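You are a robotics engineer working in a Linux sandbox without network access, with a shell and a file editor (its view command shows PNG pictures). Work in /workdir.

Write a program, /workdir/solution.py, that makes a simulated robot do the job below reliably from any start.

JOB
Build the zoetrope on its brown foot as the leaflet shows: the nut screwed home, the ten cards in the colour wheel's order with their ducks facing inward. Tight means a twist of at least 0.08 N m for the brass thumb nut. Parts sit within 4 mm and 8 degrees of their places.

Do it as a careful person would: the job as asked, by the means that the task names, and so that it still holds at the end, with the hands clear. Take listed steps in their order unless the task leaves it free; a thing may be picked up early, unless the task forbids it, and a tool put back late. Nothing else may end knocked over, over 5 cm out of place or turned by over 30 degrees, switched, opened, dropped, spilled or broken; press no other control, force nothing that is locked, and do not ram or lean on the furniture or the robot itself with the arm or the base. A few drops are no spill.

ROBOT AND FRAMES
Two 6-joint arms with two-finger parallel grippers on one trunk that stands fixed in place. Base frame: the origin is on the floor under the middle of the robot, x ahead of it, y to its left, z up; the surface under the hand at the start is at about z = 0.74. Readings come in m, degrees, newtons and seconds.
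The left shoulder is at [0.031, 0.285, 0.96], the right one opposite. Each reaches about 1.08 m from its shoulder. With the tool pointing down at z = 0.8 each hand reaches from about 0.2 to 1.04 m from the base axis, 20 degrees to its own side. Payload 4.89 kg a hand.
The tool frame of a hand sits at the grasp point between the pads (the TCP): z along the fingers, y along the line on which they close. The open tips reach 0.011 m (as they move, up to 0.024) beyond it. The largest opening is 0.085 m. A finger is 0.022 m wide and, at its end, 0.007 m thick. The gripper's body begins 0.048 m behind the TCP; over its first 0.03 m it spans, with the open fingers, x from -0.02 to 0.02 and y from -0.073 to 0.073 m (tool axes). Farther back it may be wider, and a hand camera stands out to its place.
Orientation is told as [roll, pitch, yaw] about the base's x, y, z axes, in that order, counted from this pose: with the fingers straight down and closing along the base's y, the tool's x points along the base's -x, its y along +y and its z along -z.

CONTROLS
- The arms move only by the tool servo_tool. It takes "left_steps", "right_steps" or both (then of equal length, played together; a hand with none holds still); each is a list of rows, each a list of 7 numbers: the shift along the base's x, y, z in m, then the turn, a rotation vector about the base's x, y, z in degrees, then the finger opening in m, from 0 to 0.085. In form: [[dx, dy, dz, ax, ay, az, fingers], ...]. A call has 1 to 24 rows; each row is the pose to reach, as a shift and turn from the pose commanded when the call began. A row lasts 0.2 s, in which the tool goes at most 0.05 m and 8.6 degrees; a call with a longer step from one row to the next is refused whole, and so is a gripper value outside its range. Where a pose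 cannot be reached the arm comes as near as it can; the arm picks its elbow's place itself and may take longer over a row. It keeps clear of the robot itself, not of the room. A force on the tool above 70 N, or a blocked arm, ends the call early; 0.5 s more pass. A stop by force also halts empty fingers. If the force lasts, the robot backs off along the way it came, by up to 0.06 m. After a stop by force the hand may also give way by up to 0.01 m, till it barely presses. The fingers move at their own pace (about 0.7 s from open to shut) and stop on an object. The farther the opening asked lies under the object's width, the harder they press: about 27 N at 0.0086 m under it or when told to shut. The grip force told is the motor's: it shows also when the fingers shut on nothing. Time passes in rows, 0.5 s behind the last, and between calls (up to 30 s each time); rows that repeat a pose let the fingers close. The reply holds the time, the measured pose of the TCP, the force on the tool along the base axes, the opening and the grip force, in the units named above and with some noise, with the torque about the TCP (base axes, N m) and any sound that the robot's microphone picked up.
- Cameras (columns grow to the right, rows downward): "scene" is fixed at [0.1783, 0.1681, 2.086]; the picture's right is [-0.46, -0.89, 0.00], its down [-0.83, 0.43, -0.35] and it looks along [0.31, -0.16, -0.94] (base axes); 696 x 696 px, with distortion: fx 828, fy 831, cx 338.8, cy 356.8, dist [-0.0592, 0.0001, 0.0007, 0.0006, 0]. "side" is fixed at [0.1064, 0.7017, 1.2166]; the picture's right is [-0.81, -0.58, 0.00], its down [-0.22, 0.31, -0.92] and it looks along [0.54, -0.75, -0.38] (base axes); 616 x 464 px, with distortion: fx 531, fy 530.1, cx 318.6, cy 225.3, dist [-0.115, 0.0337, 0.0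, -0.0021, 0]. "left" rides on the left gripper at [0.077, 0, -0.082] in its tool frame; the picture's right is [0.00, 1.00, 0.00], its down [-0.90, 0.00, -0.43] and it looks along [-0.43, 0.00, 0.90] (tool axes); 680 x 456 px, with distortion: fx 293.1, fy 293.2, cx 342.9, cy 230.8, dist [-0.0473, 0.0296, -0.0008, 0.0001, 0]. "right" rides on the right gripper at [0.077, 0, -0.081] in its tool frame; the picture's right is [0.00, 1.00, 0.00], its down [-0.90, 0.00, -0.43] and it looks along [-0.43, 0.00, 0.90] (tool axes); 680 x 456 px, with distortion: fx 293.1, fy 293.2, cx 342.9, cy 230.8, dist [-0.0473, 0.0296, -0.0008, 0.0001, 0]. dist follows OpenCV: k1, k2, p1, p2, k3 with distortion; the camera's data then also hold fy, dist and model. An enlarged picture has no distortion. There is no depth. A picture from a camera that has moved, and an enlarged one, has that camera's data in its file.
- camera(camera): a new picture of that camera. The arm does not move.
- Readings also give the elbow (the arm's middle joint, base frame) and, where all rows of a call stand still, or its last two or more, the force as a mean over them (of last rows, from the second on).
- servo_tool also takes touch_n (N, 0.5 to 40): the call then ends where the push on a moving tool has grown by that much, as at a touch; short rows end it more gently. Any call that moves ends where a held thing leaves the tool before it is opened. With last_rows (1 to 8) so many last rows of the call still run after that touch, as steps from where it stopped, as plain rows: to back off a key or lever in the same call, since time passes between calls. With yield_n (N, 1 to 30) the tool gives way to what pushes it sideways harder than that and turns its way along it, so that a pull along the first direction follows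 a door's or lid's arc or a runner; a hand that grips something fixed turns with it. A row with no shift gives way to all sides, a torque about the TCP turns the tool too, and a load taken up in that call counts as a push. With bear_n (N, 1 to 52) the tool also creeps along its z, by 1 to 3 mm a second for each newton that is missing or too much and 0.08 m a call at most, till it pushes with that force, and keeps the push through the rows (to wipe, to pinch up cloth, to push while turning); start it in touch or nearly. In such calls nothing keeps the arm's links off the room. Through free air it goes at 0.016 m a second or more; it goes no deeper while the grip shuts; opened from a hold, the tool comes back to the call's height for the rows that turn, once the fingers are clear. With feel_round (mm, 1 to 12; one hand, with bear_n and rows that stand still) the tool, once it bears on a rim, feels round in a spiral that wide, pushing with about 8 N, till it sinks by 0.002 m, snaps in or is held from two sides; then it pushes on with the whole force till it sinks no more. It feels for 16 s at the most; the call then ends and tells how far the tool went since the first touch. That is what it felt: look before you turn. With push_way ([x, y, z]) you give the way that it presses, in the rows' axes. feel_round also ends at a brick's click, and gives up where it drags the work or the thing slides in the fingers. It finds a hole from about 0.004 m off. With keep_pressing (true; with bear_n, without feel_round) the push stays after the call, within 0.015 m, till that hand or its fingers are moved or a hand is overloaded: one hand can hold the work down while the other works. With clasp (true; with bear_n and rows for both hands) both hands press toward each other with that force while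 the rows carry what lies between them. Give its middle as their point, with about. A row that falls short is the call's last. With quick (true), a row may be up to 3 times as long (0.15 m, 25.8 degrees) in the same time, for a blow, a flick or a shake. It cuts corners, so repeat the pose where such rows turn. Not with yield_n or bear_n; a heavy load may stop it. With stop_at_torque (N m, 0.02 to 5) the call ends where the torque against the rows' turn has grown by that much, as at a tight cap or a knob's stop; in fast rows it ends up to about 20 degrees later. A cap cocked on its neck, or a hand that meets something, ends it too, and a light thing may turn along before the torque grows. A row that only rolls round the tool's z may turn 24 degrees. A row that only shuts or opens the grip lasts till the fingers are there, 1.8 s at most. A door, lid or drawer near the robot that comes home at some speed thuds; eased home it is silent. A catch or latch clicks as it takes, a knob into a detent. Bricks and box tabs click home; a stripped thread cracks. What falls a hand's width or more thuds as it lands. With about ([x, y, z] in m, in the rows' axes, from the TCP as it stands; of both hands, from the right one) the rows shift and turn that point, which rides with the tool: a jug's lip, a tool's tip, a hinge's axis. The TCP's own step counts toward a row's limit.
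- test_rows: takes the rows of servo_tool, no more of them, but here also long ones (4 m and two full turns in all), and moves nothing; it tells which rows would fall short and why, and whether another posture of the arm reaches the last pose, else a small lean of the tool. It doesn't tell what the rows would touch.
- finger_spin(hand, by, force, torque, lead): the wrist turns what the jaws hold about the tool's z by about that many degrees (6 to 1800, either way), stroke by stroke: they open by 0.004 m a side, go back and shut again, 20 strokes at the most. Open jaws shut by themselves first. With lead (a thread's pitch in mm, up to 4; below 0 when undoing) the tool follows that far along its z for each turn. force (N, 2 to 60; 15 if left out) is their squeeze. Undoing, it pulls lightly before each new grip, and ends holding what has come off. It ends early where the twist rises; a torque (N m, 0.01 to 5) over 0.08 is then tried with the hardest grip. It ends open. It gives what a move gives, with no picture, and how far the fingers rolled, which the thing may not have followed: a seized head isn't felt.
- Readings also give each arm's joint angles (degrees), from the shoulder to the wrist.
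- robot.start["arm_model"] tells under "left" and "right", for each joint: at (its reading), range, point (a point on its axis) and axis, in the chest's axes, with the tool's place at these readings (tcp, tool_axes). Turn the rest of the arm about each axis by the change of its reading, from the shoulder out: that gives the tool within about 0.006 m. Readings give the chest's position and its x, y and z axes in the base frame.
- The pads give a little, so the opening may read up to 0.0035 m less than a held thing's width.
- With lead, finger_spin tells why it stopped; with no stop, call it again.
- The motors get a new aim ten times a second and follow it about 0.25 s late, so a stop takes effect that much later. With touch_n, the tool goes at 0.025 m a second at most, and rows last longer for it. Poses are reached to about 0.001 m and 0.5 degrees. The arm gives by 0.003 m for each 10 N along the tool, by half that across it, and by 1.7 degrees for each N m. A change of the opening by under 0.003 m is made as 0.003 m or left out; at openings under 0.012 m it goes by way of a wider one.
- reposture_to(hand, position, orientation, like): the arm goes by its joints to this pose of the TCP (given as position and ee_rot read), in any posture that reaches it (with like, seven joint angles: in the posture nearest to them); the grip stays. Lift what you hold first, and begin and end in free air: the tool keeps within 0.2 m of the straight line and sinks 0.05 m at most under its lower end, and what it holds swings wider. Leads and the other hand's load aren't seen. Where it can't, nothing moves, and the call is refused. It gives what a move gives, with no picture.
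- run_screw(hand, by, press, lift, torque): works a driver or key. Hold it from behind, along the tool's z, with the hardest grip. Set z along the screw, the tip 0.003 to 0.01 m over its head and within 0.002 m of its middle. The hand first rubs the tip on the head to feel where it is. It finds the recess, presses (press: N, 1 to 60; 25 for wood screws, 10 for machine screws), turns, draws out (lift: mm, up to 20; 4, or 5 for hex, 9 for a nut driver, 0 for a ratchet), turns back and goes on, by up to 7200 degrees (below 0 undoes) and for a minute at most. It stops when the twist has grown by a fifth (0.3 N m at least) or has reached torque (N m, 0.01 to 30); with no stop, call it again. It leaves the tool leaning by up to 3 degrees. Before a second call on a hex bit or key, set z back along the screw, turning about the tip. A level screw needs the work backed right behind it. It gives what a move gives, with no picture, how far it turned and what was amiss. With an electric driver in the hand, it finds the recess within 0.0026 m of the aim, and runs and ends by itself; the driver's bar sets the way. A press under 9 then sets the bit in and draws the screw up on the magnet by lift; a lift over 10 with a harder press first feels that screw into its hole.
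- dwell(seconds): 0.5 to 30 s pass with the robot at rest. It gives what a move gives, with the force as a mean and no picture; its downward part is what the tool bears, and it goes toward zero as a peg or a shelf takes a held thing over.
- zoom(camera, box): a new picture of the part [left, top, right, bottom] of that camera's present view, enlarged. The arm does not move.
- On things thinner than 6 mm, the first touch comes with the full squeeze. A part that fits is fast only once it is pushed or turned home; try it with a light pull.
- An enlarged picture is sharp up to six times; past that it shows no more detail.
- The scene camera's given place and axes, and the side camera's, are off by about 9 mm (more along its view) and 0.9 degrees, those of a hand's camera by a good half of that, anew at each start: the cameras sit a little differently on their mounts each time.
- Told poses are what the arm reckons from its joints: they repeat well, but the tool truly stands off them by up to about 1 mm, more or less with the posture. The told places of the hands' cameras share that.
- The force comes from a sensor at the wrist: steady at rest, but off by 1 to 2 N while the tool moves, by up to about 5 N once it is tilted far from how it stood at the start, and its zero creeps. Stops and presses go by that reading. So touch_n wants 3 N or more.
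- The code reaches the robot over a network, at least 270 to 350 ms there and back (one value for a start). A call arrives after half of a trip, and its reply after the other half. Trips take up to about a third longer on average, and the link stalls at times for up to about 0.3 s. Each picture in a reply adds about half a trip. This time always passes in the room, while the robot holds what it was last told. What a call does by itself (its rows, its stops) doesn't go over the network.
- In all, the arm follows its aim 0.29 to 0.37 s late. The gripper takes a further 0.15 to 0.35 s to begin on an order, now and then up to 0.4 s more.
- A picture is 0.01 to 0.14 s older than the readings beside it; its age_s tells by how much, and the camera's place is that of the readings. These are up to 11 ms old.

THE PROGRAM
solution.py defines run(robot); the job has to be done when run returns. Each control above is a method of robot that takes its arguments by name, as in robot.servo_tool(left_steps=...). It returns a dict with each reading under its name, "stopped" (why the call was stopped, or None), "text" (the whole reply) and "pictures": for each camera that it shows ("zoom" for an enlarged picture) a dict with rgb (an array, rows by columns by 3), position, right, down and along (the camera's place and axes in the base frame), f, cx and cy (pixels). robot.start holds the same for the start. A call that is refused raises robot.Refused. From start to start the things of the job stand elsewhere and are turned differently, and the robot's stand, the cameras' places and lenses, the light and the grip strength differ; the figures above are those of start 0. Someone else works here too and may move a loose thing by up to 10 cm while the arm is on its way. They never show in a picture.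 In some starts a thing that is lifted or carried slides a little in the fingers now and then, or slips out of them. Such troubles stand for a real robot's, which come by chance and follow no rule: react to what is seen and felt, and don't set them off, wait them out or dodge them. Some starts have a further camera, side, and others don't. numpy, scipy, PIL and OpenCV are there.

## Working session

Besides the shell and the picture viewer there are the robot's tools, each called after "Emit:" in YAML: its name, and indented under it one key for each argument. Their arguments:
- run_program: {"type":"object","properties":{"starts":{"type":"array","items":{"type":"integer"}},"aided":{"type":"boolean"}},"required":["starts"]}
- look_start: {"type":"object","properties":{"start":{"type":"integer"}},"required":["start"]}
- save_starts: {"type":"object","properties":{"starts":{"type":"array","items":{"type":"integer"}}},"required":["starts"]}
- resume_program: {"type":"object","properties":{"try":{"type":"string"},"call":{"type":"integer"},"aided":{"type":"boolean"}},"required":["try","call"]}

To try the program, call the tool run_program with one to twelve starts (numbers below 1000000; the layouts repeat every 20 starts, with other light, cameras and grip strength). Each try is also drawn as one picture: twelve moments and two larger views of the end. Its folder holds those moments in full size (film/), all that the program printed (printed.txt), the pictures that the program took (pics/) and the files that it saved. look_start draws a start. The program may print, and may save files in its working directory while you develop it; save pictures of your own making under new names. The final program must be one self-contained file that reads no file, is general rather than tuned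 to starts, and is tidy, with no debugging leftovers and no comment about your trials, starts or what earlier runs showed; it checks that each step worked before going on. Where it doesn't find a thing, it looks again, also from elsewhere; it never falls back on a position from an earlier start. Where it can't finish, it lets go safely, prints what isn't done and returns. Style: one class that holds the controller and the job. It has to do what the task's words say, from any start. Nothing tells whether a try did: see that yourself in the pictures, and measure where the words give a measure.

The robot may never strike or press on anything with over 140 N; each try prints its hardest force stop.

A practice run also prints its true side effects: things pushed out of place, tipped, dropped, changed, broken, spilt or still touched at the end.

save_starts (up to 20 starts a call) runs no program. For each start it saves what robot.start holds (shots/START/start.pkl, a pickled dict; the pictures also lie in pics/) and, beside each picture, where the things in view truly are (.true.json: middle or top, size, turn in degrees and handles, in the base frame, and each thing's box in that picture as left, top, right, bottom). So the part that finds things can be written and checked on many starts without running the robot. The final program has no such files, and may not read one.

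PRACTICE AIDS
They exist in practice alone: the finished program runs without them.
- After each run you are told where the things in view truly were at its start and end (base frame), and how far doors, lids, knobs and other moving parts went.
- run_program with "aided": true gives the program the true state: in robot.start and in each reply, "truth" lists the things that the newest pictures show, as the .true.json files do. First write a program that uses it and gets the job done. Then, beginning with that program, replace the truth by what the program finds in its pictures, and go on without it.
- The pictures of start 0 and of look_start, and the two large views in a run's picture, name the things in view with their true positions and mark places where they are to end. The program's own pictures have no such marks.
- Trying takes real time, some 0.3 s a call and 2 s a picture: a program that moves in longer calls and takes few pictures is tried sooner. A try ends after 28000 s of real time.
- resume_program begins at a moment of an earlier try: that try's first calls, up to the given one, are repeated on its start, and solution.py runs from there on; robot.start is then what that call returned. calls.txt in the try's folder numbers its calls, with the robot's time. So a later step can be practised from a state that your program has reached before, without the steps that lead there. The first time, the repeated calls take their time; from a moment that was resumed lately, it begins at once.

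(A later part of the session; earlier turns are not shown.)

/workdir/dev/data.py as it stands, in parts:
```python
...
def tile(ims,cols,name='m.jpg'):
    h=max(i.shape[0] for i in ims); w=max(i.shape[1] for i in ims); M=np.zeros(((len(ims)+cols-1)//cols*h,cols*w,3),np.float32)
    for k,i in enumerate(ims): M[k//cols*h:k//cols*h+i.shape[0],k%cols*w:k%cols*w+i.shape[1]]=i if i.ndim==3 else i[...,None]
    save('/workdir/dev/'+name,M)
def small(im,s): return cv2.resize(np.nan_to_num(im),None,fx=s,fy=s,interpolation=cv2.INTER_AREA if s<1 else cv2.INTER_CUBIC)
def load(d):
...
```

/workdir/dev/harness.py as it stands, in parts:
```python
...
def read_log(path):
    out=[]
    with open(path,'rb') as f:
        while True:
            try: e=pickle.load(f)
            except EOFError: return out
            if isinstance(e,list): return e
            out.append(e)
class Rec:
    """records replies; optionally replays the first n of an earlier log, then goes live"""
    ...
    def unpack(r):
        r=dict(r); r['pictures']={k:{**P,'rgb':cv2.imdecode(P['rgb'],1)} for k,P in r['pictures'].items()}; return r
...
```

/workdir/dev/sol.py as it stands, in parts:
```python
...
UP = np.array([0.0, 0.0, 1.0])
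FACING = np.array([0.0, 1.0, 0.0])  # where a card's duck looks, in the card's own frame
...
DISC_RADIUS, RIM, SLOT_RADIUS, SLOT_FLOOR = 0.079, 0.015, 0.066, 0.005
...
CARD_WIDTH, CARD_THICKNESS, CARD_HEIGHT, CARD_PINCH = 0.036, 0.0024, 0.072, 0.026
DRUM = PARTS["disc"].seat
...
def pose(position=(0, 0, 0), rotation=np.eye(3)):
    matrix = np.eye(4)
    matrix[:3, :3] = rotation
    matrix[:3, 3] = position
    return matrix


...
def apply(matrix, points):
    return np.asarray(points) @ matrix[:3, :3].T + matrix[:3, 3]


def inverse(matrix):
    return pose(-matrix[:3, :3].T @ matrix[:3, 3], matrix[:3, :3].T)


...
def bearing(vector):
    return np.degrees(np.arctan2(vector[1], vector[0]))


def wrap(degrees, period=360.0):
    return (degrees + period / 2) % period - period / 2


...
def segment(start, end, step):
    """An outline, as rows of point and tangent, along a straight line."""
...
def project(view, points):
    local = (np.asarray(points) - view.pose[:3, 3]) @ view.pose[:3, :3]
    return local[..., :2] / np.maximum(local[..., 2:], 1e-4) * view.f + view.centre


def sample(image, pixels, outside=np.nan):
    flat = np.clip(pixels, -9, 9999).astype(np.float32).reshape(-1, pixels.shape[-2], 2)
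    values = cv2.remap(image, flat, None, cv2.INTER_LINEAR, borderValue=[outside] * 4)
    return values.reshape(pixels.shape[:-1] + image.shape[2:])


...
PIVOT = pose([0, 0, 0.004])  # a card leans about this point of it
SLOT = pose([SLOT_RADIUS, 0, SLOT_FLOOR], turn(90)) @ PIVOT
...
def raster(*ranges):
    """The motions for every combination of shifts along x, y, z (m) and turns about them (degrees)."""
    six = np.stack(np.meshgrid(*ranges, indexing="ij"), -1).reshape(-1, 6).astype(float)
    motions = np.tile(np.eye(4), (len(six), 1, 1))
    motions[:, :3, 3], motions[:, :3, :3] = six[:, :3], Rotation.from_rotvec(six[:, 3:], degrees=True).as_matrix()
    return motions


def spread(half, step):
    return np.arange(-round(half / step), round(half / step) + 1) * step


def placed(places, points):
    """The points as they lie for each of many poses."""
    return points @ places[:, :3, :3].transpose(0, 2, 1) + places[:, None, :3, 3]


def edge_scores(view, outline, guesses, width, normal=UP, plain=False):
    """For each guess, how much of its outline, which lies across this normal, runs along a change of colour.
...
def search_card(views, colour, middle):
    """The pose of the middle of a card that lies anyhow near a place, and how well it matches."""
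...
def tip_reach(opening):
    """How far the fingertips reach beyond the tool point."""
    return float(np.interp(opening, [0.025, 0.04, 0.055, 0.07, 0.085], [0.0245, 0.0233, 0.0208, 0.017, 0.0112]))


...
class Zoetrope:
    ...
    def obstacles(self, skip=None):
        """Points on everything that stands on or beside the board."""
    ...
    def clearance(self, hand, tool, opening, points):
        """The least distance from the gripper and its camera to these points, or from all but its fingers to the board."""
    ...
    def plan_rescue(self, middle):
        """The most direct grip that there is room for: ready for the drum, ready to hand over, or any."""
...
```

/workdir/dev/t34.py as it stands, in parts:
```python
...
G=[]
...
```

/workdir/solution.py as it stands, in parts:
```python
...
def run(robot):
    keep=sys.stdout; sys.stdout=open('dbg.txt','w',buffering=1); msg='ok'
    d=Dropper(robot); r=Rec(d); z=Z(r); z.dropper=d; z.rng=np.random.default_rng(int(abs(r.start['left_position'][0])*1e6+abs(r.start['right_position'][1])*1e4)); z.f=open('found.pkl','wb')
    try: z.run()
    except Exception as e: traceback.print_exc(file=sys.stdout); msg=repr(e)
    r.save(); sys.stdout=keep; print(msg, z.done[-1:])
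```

```bash
cd /workdir/dev; cat > t37.py <<'E'
from data import *
from harness import read_log
import re
for s in (500,503,506,511):
    L=read_log(f'../runs/016_start{s}/log.pkl')
    for line in open(f'../runs/016_start{s}/dbg.txt'):
        m=re.match(r'\[(\d+) \d+s\] (.) gripped (width|length).*tcp (\[.*?\]) (\[.*?\]) F (\[.*?\])',line)
        if m:
            k=int(m[1]); h='left' if m[2]=='l' else 'right'; r=L[k][2]
            print(s,k,h,m[3],m[4],m[5],m[6],'w',r[h+'_grip_width'],'ff',r[h+'_finger_force'],'| next',L[k+1][2][h+'_grip_width'],L[k+1][2][h+'_finger_force'])
print(L[314][2]['text']); print(tip_reach(.036))
E
python t37.py
```

```text
500 167 right width [-58.8 -78.   86.2] [90.1 -0.2 -5.3] [-0.1, -0.4, 0.4] w 0.036 ff 5.7 | next 0.036 5.4
500 213 left width [-103.6  162.7   23.6] [-45.5  -0.3   0.1] [-0.4, 0.2, 4.8] w 0.0347 ff 2.7 | next 0.0337 0.1
500 251 left width [-105.3  161.9   22.3] [-45.6   0.    0.1] [0.0, 0.1, 1.6] w 0.036 ff 5.7 | next 0.036 5.4
500 705 right length [-10.3 -62.5  19.6] [139.6  -0.5 -30.6] [-0.9, 0.9, 7.5] w 0.0719 ff 5.7 | next 0.0719 4.9
500 749 right length [ -4.2 -70.8  22.4] [139.5   3.8 -30.8] [1.0, 2.6, 0.7] w 0.0696 ff 0.0 | next 0.0851 0.1
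500 788 right length [-13.6 -64.8  22.1] [137.8   3.9 -30.5] [1.1, 3.0, 2.0] w 0.0719 ff 6.4 | next 0.0719 5.1
503 309 left width [ -82.3 -123.8   40. ] [120.7   6.4  17.3] [0.4, 2.8, 3.5] w 0.0361 ff 9.4 | next 0.0361 9.4
506 169 right width [-58.5 -80.5  85.3] [93.4 -0.  -9.8] [-0.3, 0.3, -0.2] w 0.0361 ff 10.7 | next 0.0361 10.2
506 215 left width [-103.4  161.    24.3] [-46.1   0.2   0.2] [-0.6, -1.5, 4.7] w 0.0339 ff 2.0 | next 0.0484 0.0
506 255 left width [-127.1  187.2   24.6] [-46.2   0.2  -0.3] [0.2, -0.4, 3.9] w 0.0333 ff 0.0 | next 0.0484 0.0
506 294 left width [-102.5  160.9   24.3] [-46.8   0.3  -0. ] [0.5, 0.0, 3.6] w 0.0333 ff 0.2 | next 0.0484 0.2
506 333 left width [-102.6  161.3   24.7] [-46.1   0.2  -0. ] [0.3, 0.2, 3.6] w 0.0333 ff 0.0 | next 0.0484 0.0
506 372 left width [-102.6  160.5   24.5] [-46.1   0.4   0.1] [-0.6, -1.3, 3.0] w 0.0336 ff 1.6 | next 0.0476 0.1
506 411 left width [-102.7  161.3   24.4] [-46.    0.8  -0. ] [-0.6, -0.3, 4.0] w 0.0336 ff 2.0 | next 0.0479 0.0
506 496 right width [ -67.5 -236.9   41.3] [-9.7  0.3  0.1] [-1.1, 0.4, 5.0] w 0.0336 ff 0.7 | next 0.0484 0.0
506 535 right width [ -67.2 -237.3   41.2] [-9.8  0.5  0.1] [-1.5, -0.1, 6.2] w 0.0336 ff 0.3 | next 0.0484 0.1
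506 574 right width [ -67.4 -238.4   41.3] [-9.7  0.8  0.1] [-1.8, -0.3, 4.9] w 0.0336 ff 0.6 | next 0.0484 0.0
506 614 right width [ -66.5 -237.3   41.3] [-9.7  0.  -0.1] [-1.4, -0.4, 6.0] w 0.0336 ff 0.7 | next 0.0484 0.0
506 653 right width [ -66.8 -238.9   41.3] [-9.7  0.4  0. ] [-1.7, -1.2, 4.5] w 0.0339 ff 3.4 | next 0.0484 0.0
506 692 right width [ -66.3 -238.2   41.1] [-9.7  0.9  0.1] [-1.0, -0.5, 4.2] w 0.0336 ff 0.6 | next 0.0484 0.0
506 731 right width [ -66.4 -237.2   41.5] [-9.6  0.6  0. ] [-1.4, -0.3, 5.1] w 0.0336 ff 0.6 | next 0.0484 0.0
506 813 right length [ -6.4 -90.5  38.1] [-89.6   0.3  30.3] [-0.2, -0.2, -0.6] w 0.072 ff 11.8 | next 0.072 11.4
511 269 right width [-57.6 -79.   86. ] [91.4 -0.  -6.8] [0.3, -0.2, 0.5] w 0.036 ff 6.4 | next 0.036 6.5
511 314 left width [-136.2  195.3   24.5] [-44.8   0.3   0.2] [-0.7, -0.1, 3.2] w 0.0331 ff 0.2 | next 0.0481 0.1
511 353 left width [-136.1  195.6   24.4] [-45.1   0.3   0.3] [-0.5, -0.6, 3.7] w 0.0331 ff 0.3 | next 0.0481 0.1
511 392 left width [-136.   195.7   24.2] [-45.   -0.1  -0.4] [-0.8, -0.8, 2.9] w 0.0331 ff 0.1 | next 0.0481 0.0
511 431 left width [-136.6  195.8   22.8] [-44.9  -0.1  -0.1] [-0.1, -0.3, 0.2] w 0.0331 ff 0.2 | next 0.0481 0.0
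511 470 left width [-108.6   99.6   24.3] [-45.1   0.3   0.2] [-1.5, -0.2, 4.8] w 0.0331 ff 0.3 | next 0.0481 0.1
511 509 left width [-133.9  125.5   24.6] [-44.9   0.1   0.1] [-0.4, -0.5, 4.8] w 0.0328 ff 0.1 | next 0.0481 0.0
511 594 left width [-160.2 -209.5   26.6] [ -7.8   2.2 -17.3] [-0.4, 0.6, 2.6] w 0.034 ff 0.0 | next 0.0481 0.0
511 634 left width [-160.8 -209.4   26.6] [ -7.5   2.2 -17.3] [-0.7, 1.1, 3.5] w 0.034 ff 0.1 | next 0.0481 0.0
511 674 left width [-160.8 -209.6   26.8] [ -8.1   2.3 -17.1] [-0.2, 0.9, 2.3] w 0.034 ff 0.4 | next 0.0481 0.1
511 714 left width [-161.1 -209.9   26.7] [ -7.9   2.3 -17. ] [-0.4, 0.9, 2.1] w 0.034 ff 0.7 | next 0.0481 0.2
511 754 left width [-160.7 -209.5   26.3] [ -7.9   2.3 -17. ] [-0.3, 0.2, 3.0] w 0.034 ff 0.5 | next 0.0481 0.0
511 794 left width [-163.3 -211.3   25.9] [ -6.5   2.3 -17.1] [-1.2, 0.6, 4.6] w 0.0337 ff 1.9 | next 0.0484 0.0
511 834 left width [-130.9 -213.7   36.2] [ -7.3   2.1 -17.4] [0.1, 0.3, 2.6] w 0.0337 ff 0.1 | next 0.0484 0.0
time_s: 629.2
left_position: [0.6437, 0.1805, 0.7811]
left_ee_rot: [0.3, 0.2, -44.8]
left_wrist_force: [-0.7, -0.1, 3.2]
left_mean force: [-0.85, -0.16, 2.41]
left_ft_torque: [0.02, -0.02, -0.03]
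left_grip_width: 0.0331
left_finger_force: 0.2
left_joint angles: [10.2, 35.4, 0.0, 100.9, 136.3, 90.4, -34.6]
left_elbow: [0.3009, 0.37, 1.3059]
right_position: [0.6792, -0.3157, 0.9857]
right_ee_rot: [-0.4, 0.1, 0.1]
right_wrist_force: [0.1, -0.2, 0.1]
right_mean force: [0.23, -0.05, 0.11]
right_ft_torque: [0.02, 0.0, 0.0]
right_grip_width: 0.0524
right_finger_force: 0.0
right_joint angles: [-2.6, 19.9, 0.0, 89.7, 109.6, 90.4, -2.7]
right_elbow: [0.2048, -0.4201, 1.3602]
left joints allow a turn about the tool's z of: [140.0, -210.0]
chest position: [-0.0001, 0.0, 0.9599]
chest axes: [[1.0, 0.0, 0.0001], [0.0, 1.0, 0.0], [-0.0001, 0.0, 1.0]]
0.023620000000000002
```

```bash
cd /workdir/dev; grep -B1 -e '^\[612 ' -e '^\[626 ' -e '^\[639 ' -e '^\[652 ' ../runs/016_start500/dbg.txt | grep scores;  grep -B1 -e '^\[323 ' -e '^\[338 ' -e '^\[351 ' ../runs/016_start503/dbg.txt | grep scores; cat > t38.py <<'E'
from data import *
from harness import read_log
ims=[]
for s,ks in ((500,(612,626,639)),(503,(323,338,351))):
    L=read_log(f'../runs/016_start{s}/log.pkl')
    for k in ks: ims.append(small(Rec.unpack(L[k][2])['pictures']['zoom']['rgb'].astype(np.float32),.6))
print(ims[0].shape); tile(ims,3)
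E
python t38.py
```

```text
   drum scores [0.95 0.95 0.03 0.09 0.11 0.09 0.07 0.17 0.57 0.95]
   drum scores [0.91 0.13 0.06 0.09 0.09 0.08 0.07 0.61 0.98 0.93]
   drum scores [0.94 0.95 0.02 0.09 0.1  0.1  0.08 0.15 0.56 0.96]
   drum scores [0.91 0.1  0.03 0.09 0.08 0.07 0.07 0.48 0.96 0.95]
   drum scores [0.92 0.1  0.03 0.1  0.1  0.08 0.06 0.05 0.55 0.83]
   drum scores [0.09 0.07 0.02 0.07 0.1  0.08 0.06 0.62 0.92 0.99]
   drum scores [0.97 0.08 0.02 0.07 0.09 0.09 0.06 0.05 0.95 0.87]
(273, 408, 3)
```

View /workdir/dev/m.jpg

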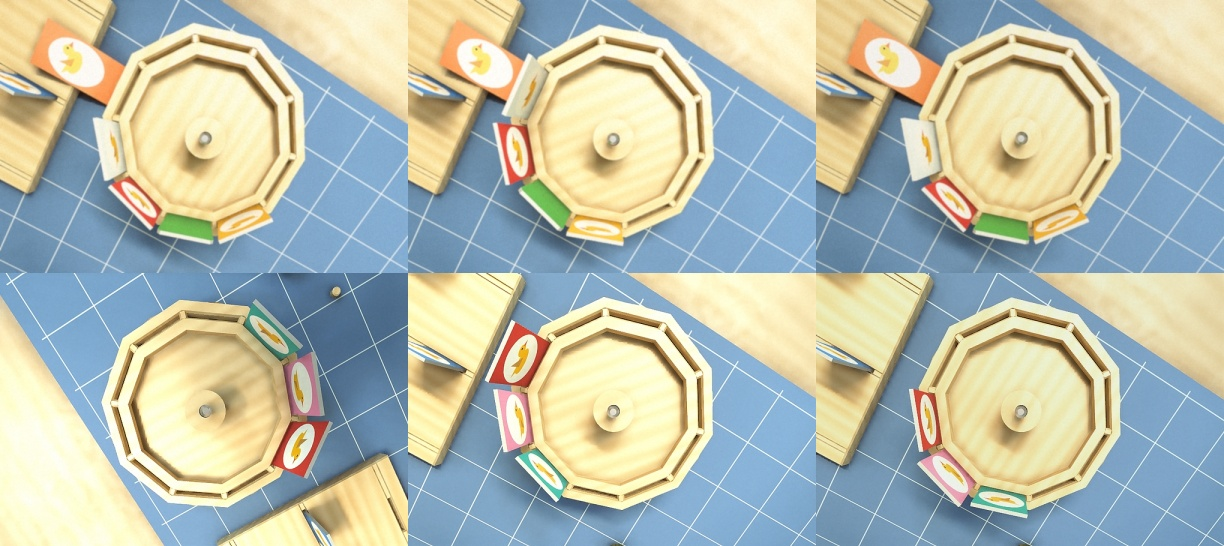

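```bash
cd /workdir/dev; cat t34.py t35.py; ls -la *.pkl | awk '{print $5,$9}' | tr '\n' ' '; cat > t39.py <<'E'
import sys,os,pickle,io,contextlib
sys.path.insert(0,'/workdir/dev')
import numpy as np, sol016, types
src=open('/workdir/solution.py').read(); G={}; exec(src,G); open('/workdir/dev/wrap016.py','w').write(src)
from harness import Rec
s=int(sys.argv[1]); r=Rec(None,f'../runs/016_start{s}/log.pkl'); z=G['Z'](r); z.dropper=types.SimpleNamespace(); z.f=open('/dev/null','wb')
z.rng=np.random.default_rng(int(abs(r.start['left_position'][0])*1e6+abs(r.start['right_position'][1])*1e4))
out=[]; old=sol016.cards_in_drum
def hook(view,axis):
    C=np.array(r.truth['bearing bead']['centre'])-axis; C[2]=.756
    out.append((G['pk'](view),axis,[{**t,'p':np.array(t['centre'])-C} for t in r.now if t['name']=='picture card'],r.k)); return old(view,axis)
sol016.cards_in_drum=hook
with contextlib.redirect_stdout(io.StringIO()):
    try: z.run()
    except EOFError as e: pass
print(s,r.k,len(out)); pickle.dump(out,open(f'top_{s}.pkl','wb'))
E
(python t39.py 500; python t39.py 503) > o1.txt 2>&1 & (python t39.py 506; python t39.py 511) > o2.txt 2>&1; wait; cat o1.txt o2.txt
```

```text
import sys,pickle,glob; sys.path.insert(0,'/workdir/dev')
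from sol import *
np.set_printoptions(precision=2,suppress=True,linewidth=200)
G=[]
for f in sorted(glob.glob('../runs/*/drum.pkl')):
    for v,n,axis,yaw,cards in pickle.load(open(f,'rb')):
        for x in (v,n): x.rgb=x.rgb.astype(np.float32); x.hidden=x.hidden.astype(np.float32)
        G.append((f.split('/')[2],v,n,axis,yaw,cards))
if __name__=='__main__':
    print([(i,g[0][-3:],len(g[5])) for i,g in enumerate(G)])
    ims=[cv2.resize(G[int(i)][2].rgb[...,::-1].astype(np.uint8),(680,456)) for i in sys.argv[1:]]
    if ims: cv2.imwrite('m.jpg',np.vstack([np.hstack(ims[:2]),np.hstack(ims[2:4])]))
from t34 import *
import time
def standing(view,axis):
    x, y = CARD_WIDTH / 2, CARD_THICKNESS / 2
    top = np.vstack([segment((-x, side, CARD_HEIGHT), (x, side, CARD_HEIGHT), 0.003) for side in (-y, y)])
    sides = np.vstack([segment((side, y, 0.02), (side, y, CARD_HEIGHT), 0.004) for side in (-x, x)])
    leans = np.arange(-5, 5.1, 0.5)
    slot = pose([SLOT_RADIUS, 0, SLOT_FLOOR + 0.004], turn(90)) @ raster(spread(0.001,0.001), 0, 0, leans, 0, 0) @ pose([0, 0, -0.004])
    places = (pose(axis + DRUM * UP) @ raster(0, 0, 0, 0, 0, range(360))[:, None] @ slot).reshape(-1, 4, 4)
    a=edge_scores(view, top, places, 0.0007); b=edge_scores(view, sides, places, 0.001, FACING)
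    scores = (a*b).reshape(10, 36, -1)
    yaw = np.square(scores.max(2)).sum(0).argmax()
    k=scores[:, yaw].argmax(1)
    return yaw, scores[:, yaw].max(1), leans[k%len(leans)], a.reshape(10,36,-1)[range(10),yaw,k], b.reshape(10,36,-1)[range(10),yaw,k]
for i,(run,v,n,axis,yaw,cards) in enumerate(G):
    t=time.time(); y,s,l,a,b=standing(n,axis)
    T=np.full(10,np.nan)
    for way,lean in cards.values(): T[int(round((way-y)/36))%10]=lean
    m=np.isnan(T)
    print(i,run[-3:],len(cards),'yaw err %.0f'%wrap(y-yaw-90,36),'present',s[~m].min(initial=1).round(2),a[~m].min(initial=1).round(2),b[~m].min(initial=1).round(2),'empty',s[m].max(initial=0).round(2),'lean err',(l-T)[~m],'%.2f'%(time.time()-t))
26034987 C.pkl 19805315 D.pkl 4982 R.pkl 14859172 cams9.pkl 4953538 edge_401.pkl 23529752 edge_407.pkl 22291281 edge_408.pkl 24768223 edge_409.pkl 34675991 edge_416.pkl 29722107 edge_418.pkl 12415461 set2_221.pkl 12415460 set2_222.pkl 12415460 set2_223.pkl 12415458 set2_224.pkl 12415457 set2_226.pkl 12415460 set2_228.pkl 12415457 set2_230.pkl 12415458 set2_233.pkl 12415457 set2_238.pkl 18626662 set_221.pkl 18626663 set_222.pkl 18626660 set_223.pkl 18626663 set_224.pkl 18626665 set_226.pkl 19868468 set_228.pkl 6208494 set_229.pkl 18626660 set_230.pkl 22352099 set_231.pkl 18626658 set_233.pkl 18626661 set_238.pkl 500 949 13
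503 446 13
506 855 9
511 838 10
```

```bash
cd /workdir/dev; cat > t40.py <<'E'
from t34 import *
S=[(n,axis,{way:lean for way,lean in cards.values()},run[-3:]) for run,v,n,axis,yaw,cards in G]
for s in (500,503,506,511):
    for v,axis,T,k in pickle.load(open(f'top_{s}.pkl','rb')):
        v.rgb=v.rgb.astype(np.float32); v.hidden=v.hidden.astype(np.float32)
        S.append((v,axis,{bearing(t['p']-axis):t['tilt'] for t in T if abs(t['p'][2]-.081)<.004 and np.linalg.norm((t['p']-axis)[:2])<.075},f'{s}/{k}'))
def feats(view,axis):
    x, y, leans = CARD_WIDTH / 2, CARD_THICKNESS / 2, spread(7, 0.5)
    top = np.vstack([segment((-x, side, CARD_HEIGHT), (x, side, CARD_HEIGHT), 0.003) for side in (-y, y)])
    sides = np.vstack([segment((side, y, 0.02), (side, y, CARD_HEIGHT), 0.004) for side in (-x, x)])
    play = SLOT @ raster(spread(0.001, 0.001), 0, 0, leans, 0, 0) @ inverse(PIVOT)
    drums=pose(axis + DRUM * UP) @ raster(0, 0, 0, 0, 0, range(360))
    places = (drums[:, None] @ play).reshape(-1, 4, 4)
    scores = (edge_scores(view, top, places, 0.0007) * edge_scores(view, sides, places, 0.001, FACING)).reshape(360, -1)
    sh=raster(spread(.001,.0005),0,0,0,0,0)
    def line(r,z,w): return edge_scores(view,segment((r,-.014,z),(r,.014,z),.002),(drums[:,None]@sh).reshape(-1,4,4),w).reshape(360,-1).max(1)
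    rim=line(.075,RIM,.001); slot=line(.0682,RIM,.001)
    return scores.max(1),rim,slot,leans[scores.argmax(1)%len(leans)]
if __name__=='__main__':
  for v,axis,T,tag in S:
    c,r,s,l=feats(v,axis); first=np.square(np.maximum(c,r*s)).reshape(10,36).sum(0).argmax(); ways=np.arange(first,360,36)
    m=np.array([any(abs(wrap(w-t))<10 for t in T) for w in ways]); e=r*s
    print(tag,len(T),m.sum(),'| present c %.2f rim %.2f slot %.2f e %.2f| empty c %.2f rim %.2f slot %.2f e %.2f'%(c[ways][m].min(initial=1),r[ways][m].max(initial=0),s[ways][m].max(initial=0),e[ways][m].max(initial=0),c[ways][~m].max(initial=0),r[ways][~m].min(initial=1),s[ways][~m].min(initial=1),e[ways][~m].min(initial=1)), 'diff %.2f %.2f'%((c-e)[ways][m].min(initial=1),(c-e)[ways][~m].max(initial=-1)))
E
python t40.py | awk '{print}' | cut -c1-150
```

```text
407 0 0 | present c 1.00 rim 0.00 slot 0.00 e 0.00| empty c 0.31 rim 0.97 slot 0.91 e 0.91 diff 1.00 -0.61
407 3 3 | present c 0.93 rim 1.00 slot 0.99 e 0.98| empty c 0.34 rim 0.98 slot 0.97 e 0.97 diff -0.05 -0.63
407 3 3 | present c 0.89 rim 0.99 slot 1.00 e 0.93| empty c 0.29 rim 0.94 slot 0.98 e 0.93 diff -0.04 -0.64
407 7 7 | present c 0.90 rim 1.00 slot 0.99 e 0.95| empty c 0.28 rim 0.95 slot 0.99 e 0.95 diff -0.05 -0.67
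407 7 7 | present c 0.92 rim 1.00 slot 0.99 e 0.96| empty c 0.28 rim 0.95 slot 0.99 e 0.95 diff -0.03 -0.67
407 7 7 | present c 0.94 rim 0.99 slot 0.99 e 0.97| empty c 0.29 rim 0.95 slot 0.99 e 0.95 diff -0.02 -0.66
407 7 7 | present c 0.93 rim 0.99 slot 0.99 e 0.96| empty c 0.28 rim 0.92 slot 0.99 e 0.92 diff -0.00 -0.64
407 7 7 | present c 0.92 rim 0.99 slot 0.99 e 0.96| empty c 0.28 rim 0.93 slot 0.99 e 0.93 diff -0.03 -0.65
407 7 7 | present c 0.92 rim 0.99 slot 1.00 e 0.97| empty c 0.27 rim 0.91 slot 0.99 e 0.91 diff -0.04 -0.64
408 0 0 | present c 1.00 rim 0.00 slot 0.00 e 0.00| empty c 0.35 rim 0.89 slot 0.88 e 0.88 diff 1.00 -0.63
408 1 1 | present c 1.00 rim 1.00 slot 0.84 e 0.84| empty c 0.29 rim 0.96 slot 0.97 e 0.96 diff 0.16 -0.67
408 1 1 | present c 0.98 rim 0.84 slot 0.99 e 0.84| empty c 0.32 rim 0.89 slot 0.95 e 0.89 diff 0.14 -0.64
408 3 3 | present c 0.89 rim 0.99 slot 0.99 e 0.78| empty c 0.29 rim 0.93 slot 0.98 e 0.93 diff 0.11 -0.64
408 8 8 | present c 0.83 rim 0.99 slot 0.99 e 0.82| empty c 0.29 rim 0.93 slot 0.99 e 0.93 diff 0.05 -0.65
408 8 8 | present c 0.87 rim 1.00 slot 0.99 e 0.96| empty c 0.28 rim 0.95 slot 1.00 e 0.95 diff -0.01 -0.67
408 8 8 | present c 0.91 rim 1.00 slot 1.00 e 0.92| empty c 0.29 rim 0.96 slot 1.00 e 0.96 diff 0.04 -0.67
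408 8 8 | present c 0.89 rim 1.00 slot 1.00 e 0.95| empty c 0.29 rim 0.96 slot 1.00 e 0.96 diff 0.00 -0.67
408 8 8 | present c 0.83 rim 1.00 slot 1.00 e 0.93| empty c 0.26 rim 0.92 slot 0.99 e 0.91 diff 0.02 -0.65
409 0 0 | present c 1.00 rim 0.00 slot 0.00 e 0.00| empty c 0.26 rim 0.97 slot 0.96 e 0.96 diff 1.00 -0.71
409 1 1 | present c 0.99 rim 1.00 slot 0.96 e 0.96| empty c 0.32 rim 0.98 slot 0.96 e 0.96 diff 0.03 -0.68
409 1 1 | present c 0.99 rim 0.83 slot 1.00 e 0.83| empty c 0.38 rim 0.96 slot 0.94 e 0.94 diff 0.16 -0.60
416 0 0 | present c 1.00 rim 0.00 slot 0.00 e 0.00| empty c 0.29 rim 0.95 slot 0.96 e 0.95 diff 1.00 -0.67
416 3 3 | present c 0.94 rim 0.90 slot 0.99 e 0.89| empty c 0.30 rim 0.95 slot 0.99 e 0.94 diff 0.10 -0.67
416 7 7 | present c 0.93 rim 0.93 slot 1.00 e 0.93| empty c 0.32 rim 0.99 slot 1.00 e 0.99 diff 0.00 -0.66
416 7 7 | present c 0.95 rim 0.87 slot 1.00 e 0.87| empty c 0.30 rim 0.98 slot 0.99 e 0.98 diff 0.11 -0.68
416 10 10 | present c 0.75 rim 0.94 slot 1.00 e 0.94| empty c 0.00 rim 1.00 slot 1.00 e 1.00 diff 0.05 -1.00
416 10 10 | present c 0.74 rim 0.99 slot 1.00 e 0.98| empty c 0.00 rim 1.00 slot 1.00 e 1.00 diff -0.04 -1.00
416 10 10 | present c 0.79 rim 1.00 slot 1.00 e 0.98| empty c 0.00 rim 1.00 slot 1.00 e 1.00 diff -0.09 -1.00
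416 10 10 | present c 0.85 rim 1.00 slot 1.00 e 0.95| empty c 0.00 rim 1.00 slot 1.00 e 1.00 diff 0.03 -1.00
418 0 0 | present c 1.00 rim 0.00 slot 0.00 e 0.00| empty c 0.35 rim 0.92 slot 0.89 e 0.89 diff 1.00 -0.63
418 1 1 | present c 0.99 rim 0.66 slot 0.98 e 0.65| empty c 0.30 rim 0.98 slot 0.95 e 0.95 diff 0.33 -0.68
418 1 1 | present c 0.94 rim 0.86 slot 0.92 e 0.79| empty c 0.35 rim 0.89 slot 0.93 e 0.89 diff 0.15 -0.58
418 3 3 | present c 0.92 rim 1.00 slot 0.99 e 0.92| empty c 0.32 rim 0.94 slot 0.98 e 0.94 diff -0.00 -0.63
418 10 10 | present c 0.72 rim 0.87 slot 1.00 e 0.87| empty c 0.00 rim 1.00 slot 1.00 e 1.00 diff 0.08 -1.00
418 10 10 | present c 0.73 rim 0.95 slot 1.00 e 0.95| empty c 0.00 rim 1.00 slot 1.00 e 1.00 diff 0.02 -1.00
418 10 10 | present c 0.90 rim 0.89 slot 0.99 e 0.88| empty c 0.00 rim 1.00 slot 1.00 e 1.00 diff 0.09 -1.00
500/92 0 0 | present c 1.00 rim 0.00 slot 0.00 e 0.00| empty c 0.34 rim 0.98 slot 0.98 e 0.97 diff 1.00 -0.66
500/116 1 1 | present c 0.94 rim 0.99 slot 0.93 e 0.93| empty c 0.33 rim 0.93 slot 0.96 e 0.93 diff 0.02 -0.63
500/131 1 1 | present c 0.94 rim 0.98 slot 0.96 e 0.94| empty c 0.45 rim 0.92 slot 0.96 e 0.92 diff 0.00 -0.54
500/264 1 1 | present c 0.96 rim 0.95 slot 0.94 e 0.90| empty c 0.33 rim 0.95 slot 0.96 e 0.95 diff 0.07 -0.63
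500/285 2 2 | present c 0.91 rim 0.94 slot 0.94 e 0.89| empty c 0.31 rim 0.94 slot 0.96 e 0.94 diff 0.02 -0.65
500/310 3 3 | present c 0.89 rim 1.00 slot 0.96 e 0.93| empty c 0.29 rim 0.95 slot 0.97 e 0.95 diff 0.01 -0.67
500/325 3 3 | present c 0.91 rim 1.00 slot 0.95 e 0.93| empty c 0.30 rim 0.95 slot 0.97 e 0.94 diff 0.03 -0.66
500/587 3 3 | present c 0.96 rim 1.00 slot 0.99 e 0.91| empty c 0.29 rim 0.91 slot 0.96 e 0.91 diff 0.04 -0.65
500/612 4 4 | present c 0.57 rim 0.98 slot 0.98 e 0.96| empty c 0.27 rim 0.94 slot 0.99 e 0.94 diff -0.00 -0.67
500/626 4 4 | present c 0.61 rim 0.81 slot 1.00 e 0.81| empty c 0.30 rim 0.95 slot 0.98 e 0.95 diff 0.12 -0.66
500/639 4 4 | present c 0.56 rim 0.95 slot 1.00 e 0.90| empty c 0.30 rim 0.95 slot 0.99 e 0.95 diff 0.01 -0.65
500/652 4 4 | present c 0.48 rim 0.85 slot 1.00 e 0.82| empty c 0.27 rim 0.92 slot 0.98 e 0.92 diff -0.07 -0.67
500/668 4 4 | present c 0.54 rim 0.86 slot 1.00 e 0.85| empty c 0.29 rim 0.95 slot 0.98 e 0.95 diff -0.01 -0.67
503/92 0 0 | present c 1.00 rim 0.00 slot 0.00 e 0.00| empty c 0.30 rim 0.98 slot 0.99 e 0.98 diff 1.00 -0.68
503/116 1 1 | present c 0.96 rim 0.86 slot 0.96 e 0.83| empty c 0.36 rim 0.92 slot 0.94 e 0.92 diff 0.13 -0.58
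503/131 1 1 | present c 0.96 rim 0.89 slot 0.97 e 0.86| empty c 0.38 rim 0.94 slot 0.96 e 0.94 diff 0.10 -0.58
503/172 1 1 | present c 0.97 rim 0.94 slot 0.98 e 0.92| empty c 0.35 rim 0.96 slot 0.96 e 0.96 diff 0.04 -0.61
503/193 2 2 | present c 0.89 rim 0.92 slot 0.97 e 0.89| empty c 0.32 rim 0.92 slot 0.97 e 0.92 diff 0.03 -0.61
503/220 3 3 | present c 0.89 rim 0.99 slot 0.98 e 0.95| empty c 0.32 rim 0.92 slot 0.98 e 0.92 diff 0.02 -0.62
503/235 3 3 | present c 0.86 rim 0.98 slot 0.98 e 0.90| empty c 0.30 rim 0.93 slot 0.98 e 0.93 diff 0.05 -0.63
503/323 3 3 | present c 0.55 rim 1.00 slot 0.96 e 0.93| empty c 0.30 rim 0.94 slot 0.98 e 0.94 diff -0.17 -0.65
503/338 3 3 | present c 0.62 rim 1.00 slot 0.96 e 0.96| empty c 0.31 rim 0.94 slot 0.97 e 0.94 diff -0.08 -0.64
503/351 3 3 | present c 0.87 rim 1.00 slot 0.99 e 0.99| empty c 0.30 rim 0.94 slot 0.98 e 0.94 diff -0.03 -0.64
503/372 4 4 | present c 0.85 rim 0.99 slot 0.99 e 0.96| empty c 0.31 rim 0.93 slot 0.99 e 0.93 diff -0.01 -0.64
503/397 5 5 | present c 0.83 rim 0.99 slot 0.99 e 0.98| empty c 0.29 rim 0.92 slot 0.99 e 0.92 diff -0.03 -0.63
503/412 5 5 | present c 0.79 rim 0.99 slot 0.99 e 0.97| empty c 0.28 rim 0.94 slot 0.99 e 0.94 diff -0.02 -0.67
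506/92 0 0 | present c 1.00 rim 0.00 slot 0.00 e 0.00| empty c 0.28 rim 0.96 slot 0.98 e 0.96 diff 1.00 -0.70
506/118 1 1 | present c 0.88 rim 0.88 slot 0.95 e 0.84| empty c 0.38 rim 0.93 slot 0.97 e 0.93 diff 0.04 -0.59
506/133 1 1 | present c 0.87 rim 0.91 slot 0.95 e 0.86| empty c 0.40 rim 0.94 slot 0.97 e 0.94 diff 0.02 -0.59
506/417 1 1 | present c 0.88 rim 0.89 slot 0.95 e 0.84| empty c 0.37 rim 0.95 slot 0.97 e 0.95 diff 0.04 -0.60
506/443 2 2 | present c 0.85 rim 0.99 slot 0.96 e 0.95| empty c 0.33 rim 0.92 slot 0.98 e 0.92 diff -0.00 -0.64
506/458 2 2 | present c 0.84 rim 0.99 slot 0.97 e 0.95| empty c 0.30 rim 0.92 slot 0.97 e 0.92 diff 0.00 -0.63
506/736 2 2 | present c 0.81 rim 0.99 slot 0.96 e 0.95| empty c 0.31 rim 0.91 slot 0.98 e 0.91 diff -0.02 -0.63
506/760 3 3 | present c 0.80 rim 1.00 slot 0.95 e 0.94| empty c 0.30 rim 0.94 slot 0.99 e 0.94 diff 0.01 -0.64
506/776 3 3 | present c 0.79 rim 1.00 slot 0.95 e 0.94| empty c 0.31 rim 0.94 slot 0.99 e 0.94 diff -0.04 -0.63
511/90 0 0 | present c 1.00 rim 0.00 slot 0.00 e 0.00| empty c 0.30 rim 0.93 slot 0.98 e 0.93 diff 1.00 -0.67
511/116 1 1 | present c 0.95 rim 1.00 slot 0.84 e 0.84| empty c 0.36 rim 0.92 slot 0.95 e 0.92 diff 0.11 -0.59
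511/131 1 1 | present c 0.94 rim 1.00 slot 0.84 e 0.84| empty c 0.37 rim 0.85 slot 0.95 e 0.85 diff 0.10 -0.58
511/173 1 1 | present c 0.95 rim 1.00 slot 0.85 e 0.84| empty c 0.35 rim 0.95 slot 0.96 e 0.94 diff 0.11 -0.61
511/192 2 2 | present c 0.95 rim 1.00 slot 0.93 e 0.93| empty c 0.30 rim 0.93 slot 0.98 e 0.93 diff 0.03 -0.65
511/218 3 3 | present c 0.97 rim 1.00 slot 0.96 e 0.95| empty c 0.31 rim 0.94 slot 0.98 e 0.93 diff 0.02 -0.65
511/233 3 3 | present c 0.95 rim 1.00 slot 0.84 e 0.81| empty c 0.42 rim 0.92 slot 0.99 e 0.92 diff 0.15 -0.58
511/515 3 3 | present c 0.95 rim 0.99 slot 0.89 e 0.84| empty c 0.31 rim 0.92 slot 0.98 e 0.92 diff 0.11 -0.65
511/540 4 4 | present c 0.93 rim 1.00 slot 0.97 e 0.97| empty c 0.28 rim 0.91 slot 0.99 e 0.91 diff -0.04 -0.63
511/556 4 4 | present c 0.92 rim 0.99 slot 0.99 e 0.97| empty c 0.28 rim 0.92 slot 0.99 e 0.92 diff -0.04 -0.64
```

```bash
cd /workdir/dev; cat > t41.py <<'E'
from t40 import *
rows=[]
for v,axis,T,tag in S:
    c,r,s,l=feats(v,axis); first=np.square(np.maximum(c,r*s)).reshape(10,36).sum(0).argmax(); ways=np.arange(first,360,36)
    m=np.array([any(abs(wrap(w-t))<10 for t in T) for w in ways])
    drums=pose(axis + DRUM * UP) @ raster(0, 0, 0, 0, 0, ways)
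    def lev(r,z=RIM): return np.log(sample(v.rgb,project(v,placed(drums,segment((r,-.015,z),(r,.015,z),.001)[:,:3])),0.)+30)
    inner,outer,slot,slot2=lev(.0595),lev(.072),lev(.066),lev(.0675)
    d=np.linalg.norm(inner-outer,axis=-1).mean(1); k=(inner-slot).mean(-1).mean(1); k2=np.percentile((outer-slot).mean(-1),25,axis=1); k3=np.percentile((outer-slot2).mean(-1),25,axis=1)
    rows+=[(mm,*x,tag) for mm,x in zip(m,zip(c[ways],d,k,k2,k3))]
M=np.array([r[:-1] for r in rows],float)
for name,sel in (('present',M[:,0]>0),('empty',M[:,0]==0)):
    print(name,sel.sum()); print(np.percentile(M[sel,1:],[0,2,50,98,100],axis=0).T)
for r in rows:
    if r[0] and r[1]<.7: print(np.round(r[1:-1],2),r[-1])
pickle.dump(rows,open('rows.pkl','wb'))
E
python t41.py
```

```text
present 292
[[ 0.48  0.62  0.96  0.99  1.  ]
 [ 0.14  0.18  0.45  0.89  0.99]
 [-0.15  0.01  0.43  0.87  0.98]
 [-0.38 -0.29  0.19  0.89  0.94]
 [-0.48 -0.46 -0.19  0.64  0.8 ]]
empty 518
[[0.18 0.2  0.27 0.36 0.45]
 [0.   0.02 0.04 0.08 0.15]
 [0.26 0.37 0.68 0.82 0.85]
 [0.2  0.31 0.65 0.81 0.84]
 [0.04 0.06 0.31 0.54 0.61]]
[0.57 0.14 0.08 0.08 0.02] 500/612
[0.61 0.14 0.11 0.1  0.05] 500/626
[ 0.56  0.62  0.14 -0.28 -0.39] 500/639
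[ 0.48  0.72  0.17 -0.35 -0.45] 500/652
[ 0.54  0.72  0.2  -0.33 -0.42] 500/668
[0.55 0.36 0.79 0.89 0.8 ] 503/323
[0.62 0.2  0.85 0.81 0.74] 503/338
```

```bash
cd /workdir/dev; python - <<'E'
import pickle,numpy as np
rows=pickle.load(open('rows.pkl','rb')); M=np.array([r[:-1] for r in rows],float); p=M[:,0]>0
for w in (1,1.5,2,3):
    s=M[:,1]+w*M[:,2]; print(w,np.sort(s[p])[:4].round(2),np.sort(s[~p])[-4:].round(2))
print([ (np.round(r[1:4],2),r[-1]) for r in rows if not r[0] and (r[2]>.09 or r[1]>.4)])
E
```

```text
1 [0.7  0.75 0.83 0.92] [0.48 0.49 0.54 0.58]
1.5 [0.77 0.83 0.93 1.06] [0.53 0.53 0.6  0.65]
2 [0.84 0.9  1.03 1.18] [0.57 0.58 0.66 0.72]
3 [0.98 1.04 1.24 1.4 ] [0.68 0.73 0.78 0.85]
[(array([0.28, 0.09, 0.74], dtype=float32), '408'), (array([0.24, 0.14, 0.58], dtype=float32), '409'), (array([0.26, 0.15, 0.53], dtype=float32), '418'), (array([0.45, 0.13, 0.63], dtype=float32), '500/131'), (array([0.38, 0.1 , 0.45], dtype=float32), '503/131'), (array([0.4 , 0.08, 0.62], dtype=float32), '506/133'), (array([0.42, 0.12, 0.66], dtype=float32), '511/233')]
```

```bash
cd /workdir/dev; grep -e '^\[360 ' -e '^\[582 ' -e '^\[832 ' ../runs/016_start500/dbg.txt | sed 's/STOP.*|//'; grep -e '^\[270 '  ../runs/016_start503/dbg.txt | sed 's/STOP.*|//'; cat > t42.py <<'E'
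from data import *
from harness import read_log
ims=[]
for s,ks in ((500,(358,830)),(503,(268,307))):
    L=read_log(f'../runs/016_start{s}/log.pkl')
    for k in ks: ims.append(small(Rec.unpack(L[k][2])['pictures']['zoom']['rgb'].astype(np.float32),.9))
tile(ims,2)
E
python t42.py
```

```text
[360 749s] r  tcp [ -51.5 -145.5   83.9] [89.7 -1.8 -5.4] F [4.6, -0.9, 8.3] w 0.0505
[582 1210s] r  tcp [ -59.7 -143.1   59.3] [90.   0.1 -5.7] F [-2.5, 0.3, 2.0] w 0.0479
[832 1734s] l  tcp [-27.2 -93.8  46.8] [-127.1   -1.1   37.3] F [2.2, -1.4, 1.0] w 0.0512
[270 554s] r  tcp [-110.8 -124.    73.5] [ 39.9 -16.9 -23.2] F [-2.3, 1.5, 3.4] w 0.0856Traceback (most recent call last):
  File "/workdir/dev/t42.py", line 6, in <module>
    for k in ks: ims.append(small(Rec.unpack(L[k][2])['pictures']['zoom']['rgb'].astype(np.float32),.9))
                                  ~~~~~~~~~~~~~~~~~~~~~~~~~~~~~~~^^^^^^^^
KeyError: 'zoom'
```

View /workdir/dev/m.jpg

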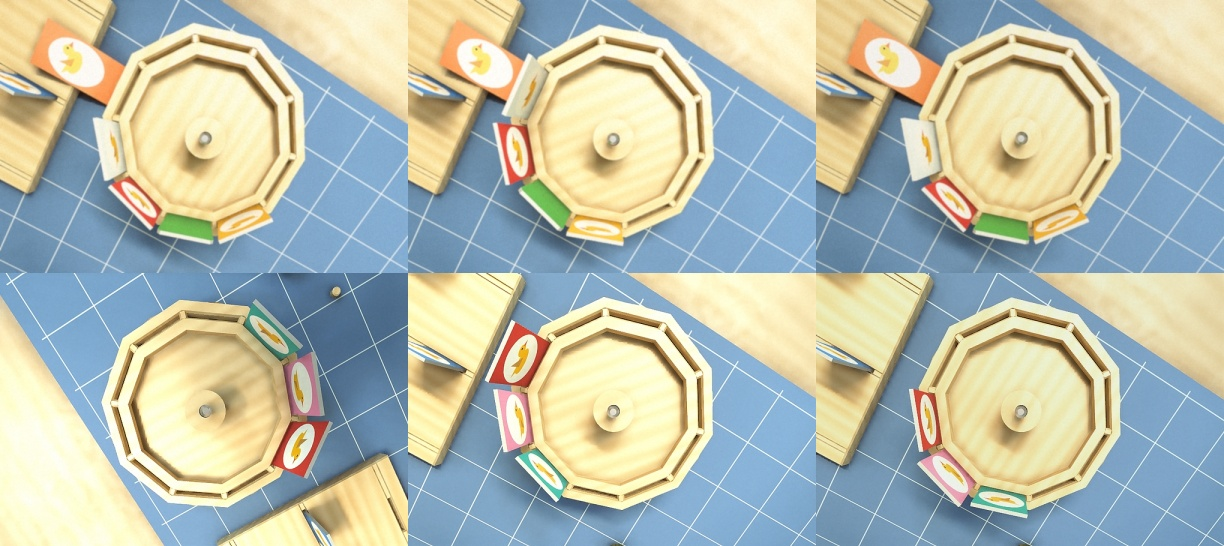

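```bash
cd /workdir/dev; cat > t43.py <<'E'
from data import *
import copy
F=[]
for f in sorted(glob.glob('../runs/01[6-9]*/found.pkl')+glob.glob('../runs/02*/found.pkl')):
    with open(f,'rb') as h:
        last=None
        while True:
            try: e=pickle.load(h)
            except EOFError: break
            key=(e[0],tuple(e[3]['p'].round(2)),e[2][0].f>700)
            if key not in [k for k,_,n in F if n==f]: F.append((key,e,f))
F=[e+(f.split('/')[2],) for k,e,f in F]
def un(e):
    V=[]
    for v in e[2]:
        v=copy.copy(v); v.rgb=v.rgb.astype(np.float32); v.hidden=v.hidden.astype(np.float32); V.append(v)
    return V
class A(Zoetrope):
    def __init__(s,e):
        s.rack,s.standing,s.axis,s.board,s.mount=e[4:9]; s.loose={}; s.done=['bead','disc']; s.failed=[]
if __name__=='__main__':
    for i,e in enumerate(F): print(i,e[-1][-3:],e[0],(e[3]['p']*1e3).round().astype(int),e[3]['yaw'],e[3]['tilt'],int(e[2][0].f),end=' | ' if i%2==0 else '\n')
E
python t43.py; python - <<'E'
import sys; sys.path.insert(0,'/workdir/dev')
import os; os.chdir('/workdir/dev')
from t43 import *
e=[e for e in F if e[0]=='orange'][1]; print(); print({k:v[:2,3] for k,v in e[4].items()})
E
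```

```text
0 500 green [-59 -81  36] -180.0 10 487 | 1 500 green [-59 -81  36] -180.0 10 1030
2 500 green [-116  176    1] 44.0 90 485 | 3 500 green [-116  176    1] 44.0 90 1134
4 500 orange [ -59 -117   16] 180.0 66 487 | 5 500 orange [ -59 -117   16] 180.0 66 1093
6 500 blue [-14 -59   1] 139.0 90 485 | 7 500 blue [-14 -59   1] 139.0 90 1141
8 500 blue [-16 -63   4] -39.0 94 485 | 9 500 blue [-16 -63   4] -39.0 94 1131
10 500 blue [-16 -76   6] 143.0 98 484 | 11 500 blue [-16 -76   6] 143.0 98 1121
12 503 pink [-102 -235   40] -90.0 3 484 | 13 503 pink [-102 -235   40] -90.0 3 997
14 503 orange [ -90 -116   16] -154.0 109 486 | 15 503 orange [ -90 -116   16] -154.0 109 1082
16 503 white [ -24 -325   40] -90.0 2 486 | 17 503 white [ -24 -325   40] -90.0 2 982
18 506 orange [-60 -80  36] -180.0 5 484 | 19 506 orange [-60 -80  36] -180.0 5 1021
20 506 orange [-115  174    1] 44.0 90 484 | 21 506 orange [-115  174    1] 44.0 90 1135
22 506 teal [ -67 -237   17] -99.0 90 484 | 23 506 teal [ -67 -237   17] -99.0 90 1074
24 506 brown [ -7 -86  18] 95.0 90 483 | 25 506 brown [ -7 -86  18] 95.0 90 1047
26 506 brown [-121  177    4] -125.0 90 485 | 27 506 brown [-121  177    4] -125.0 90 1128
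28 511 blue [ -24 -145   40] -90.0 2 484 | 29 511 blue [ -24 -145   40] -90.0 2 998
30 511 teal [-58 -81  36] -179.0 8 487 | 31 511 teal [-58 -81  36] -179.0 8 1019
32 511 teal [-124  183    1] -135.0 90 485 | 33 511 teal [-124  183    1] -135.0 90 1130
34 511 teal [-122  113    1] -135.0 90 484 | 35 511 teal [-122  113    1] -135.0 90 1131
36 511 pink [-137 -212   10] -97.0 107 485 | 37 511 pink [-137 -212   10] -97.0 107 1102

{'pink': array([-0.1  , -0.235]), 'blue': array([-0.025, -0.145]), 'brown': array([-0.025, -0.205]), 'teal': array([-0.025, -0.265]), 'white': array([-0.025, -0.325]), 'purple': array([ 0.05 , -0.235])}
```

```bash
cd /workdir/dev; python - <<'E'
from t43 import *
e=F[5]; z=A(e); P,s,sc=search_card(un(e),e[0],e[1]); p,_=z.plan_rescue(P); print(P,p.tool)
pts=z.obstacles('width'); print(len(pts)); loc=apply(inverse(p.tool),pts); sel=np.abs(pts[:,0]+.025)<.001; sel&=np.abs(pts[:,1]+.145)<.022; print(sel.sum(), loc[sel].min(0),loc[sel].max(0)); print(z.clearance('right',p.tool,.048,pts))
E
```

```text
plan card 0 None
plan width 2 ('left', array([-90.,  -0., -24.]), 'cost 11.03 clear 0.0 spare 201')
plan width 102 ('right', array([90.,  0., -6.]), 'cost 0.83 clear 10.3 spare 315')
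plan length 0 None
[[-1.      0.0044  0.0027 -0.0594]
 [ 0.0043  0.4111  0.9116 -0.1151]
 [ 0.0029  0.9116 -0.4111  0.0171]
 [ 0.      0.      0.      1.    ]] [[-0.0045 -1.     -0.0025 -0.0594]
 [-0.995   0.0043  0.0998 -0.1412]
 [-0.0998  0.0029 -0.995   0.0428]
 [ 0.      0.      0.      1.    ]]
4552
70 [-0.0167 -0.0347 -0.0352] [ 0.0263 -0.0342  0.0577]
0.010330606267970312
```

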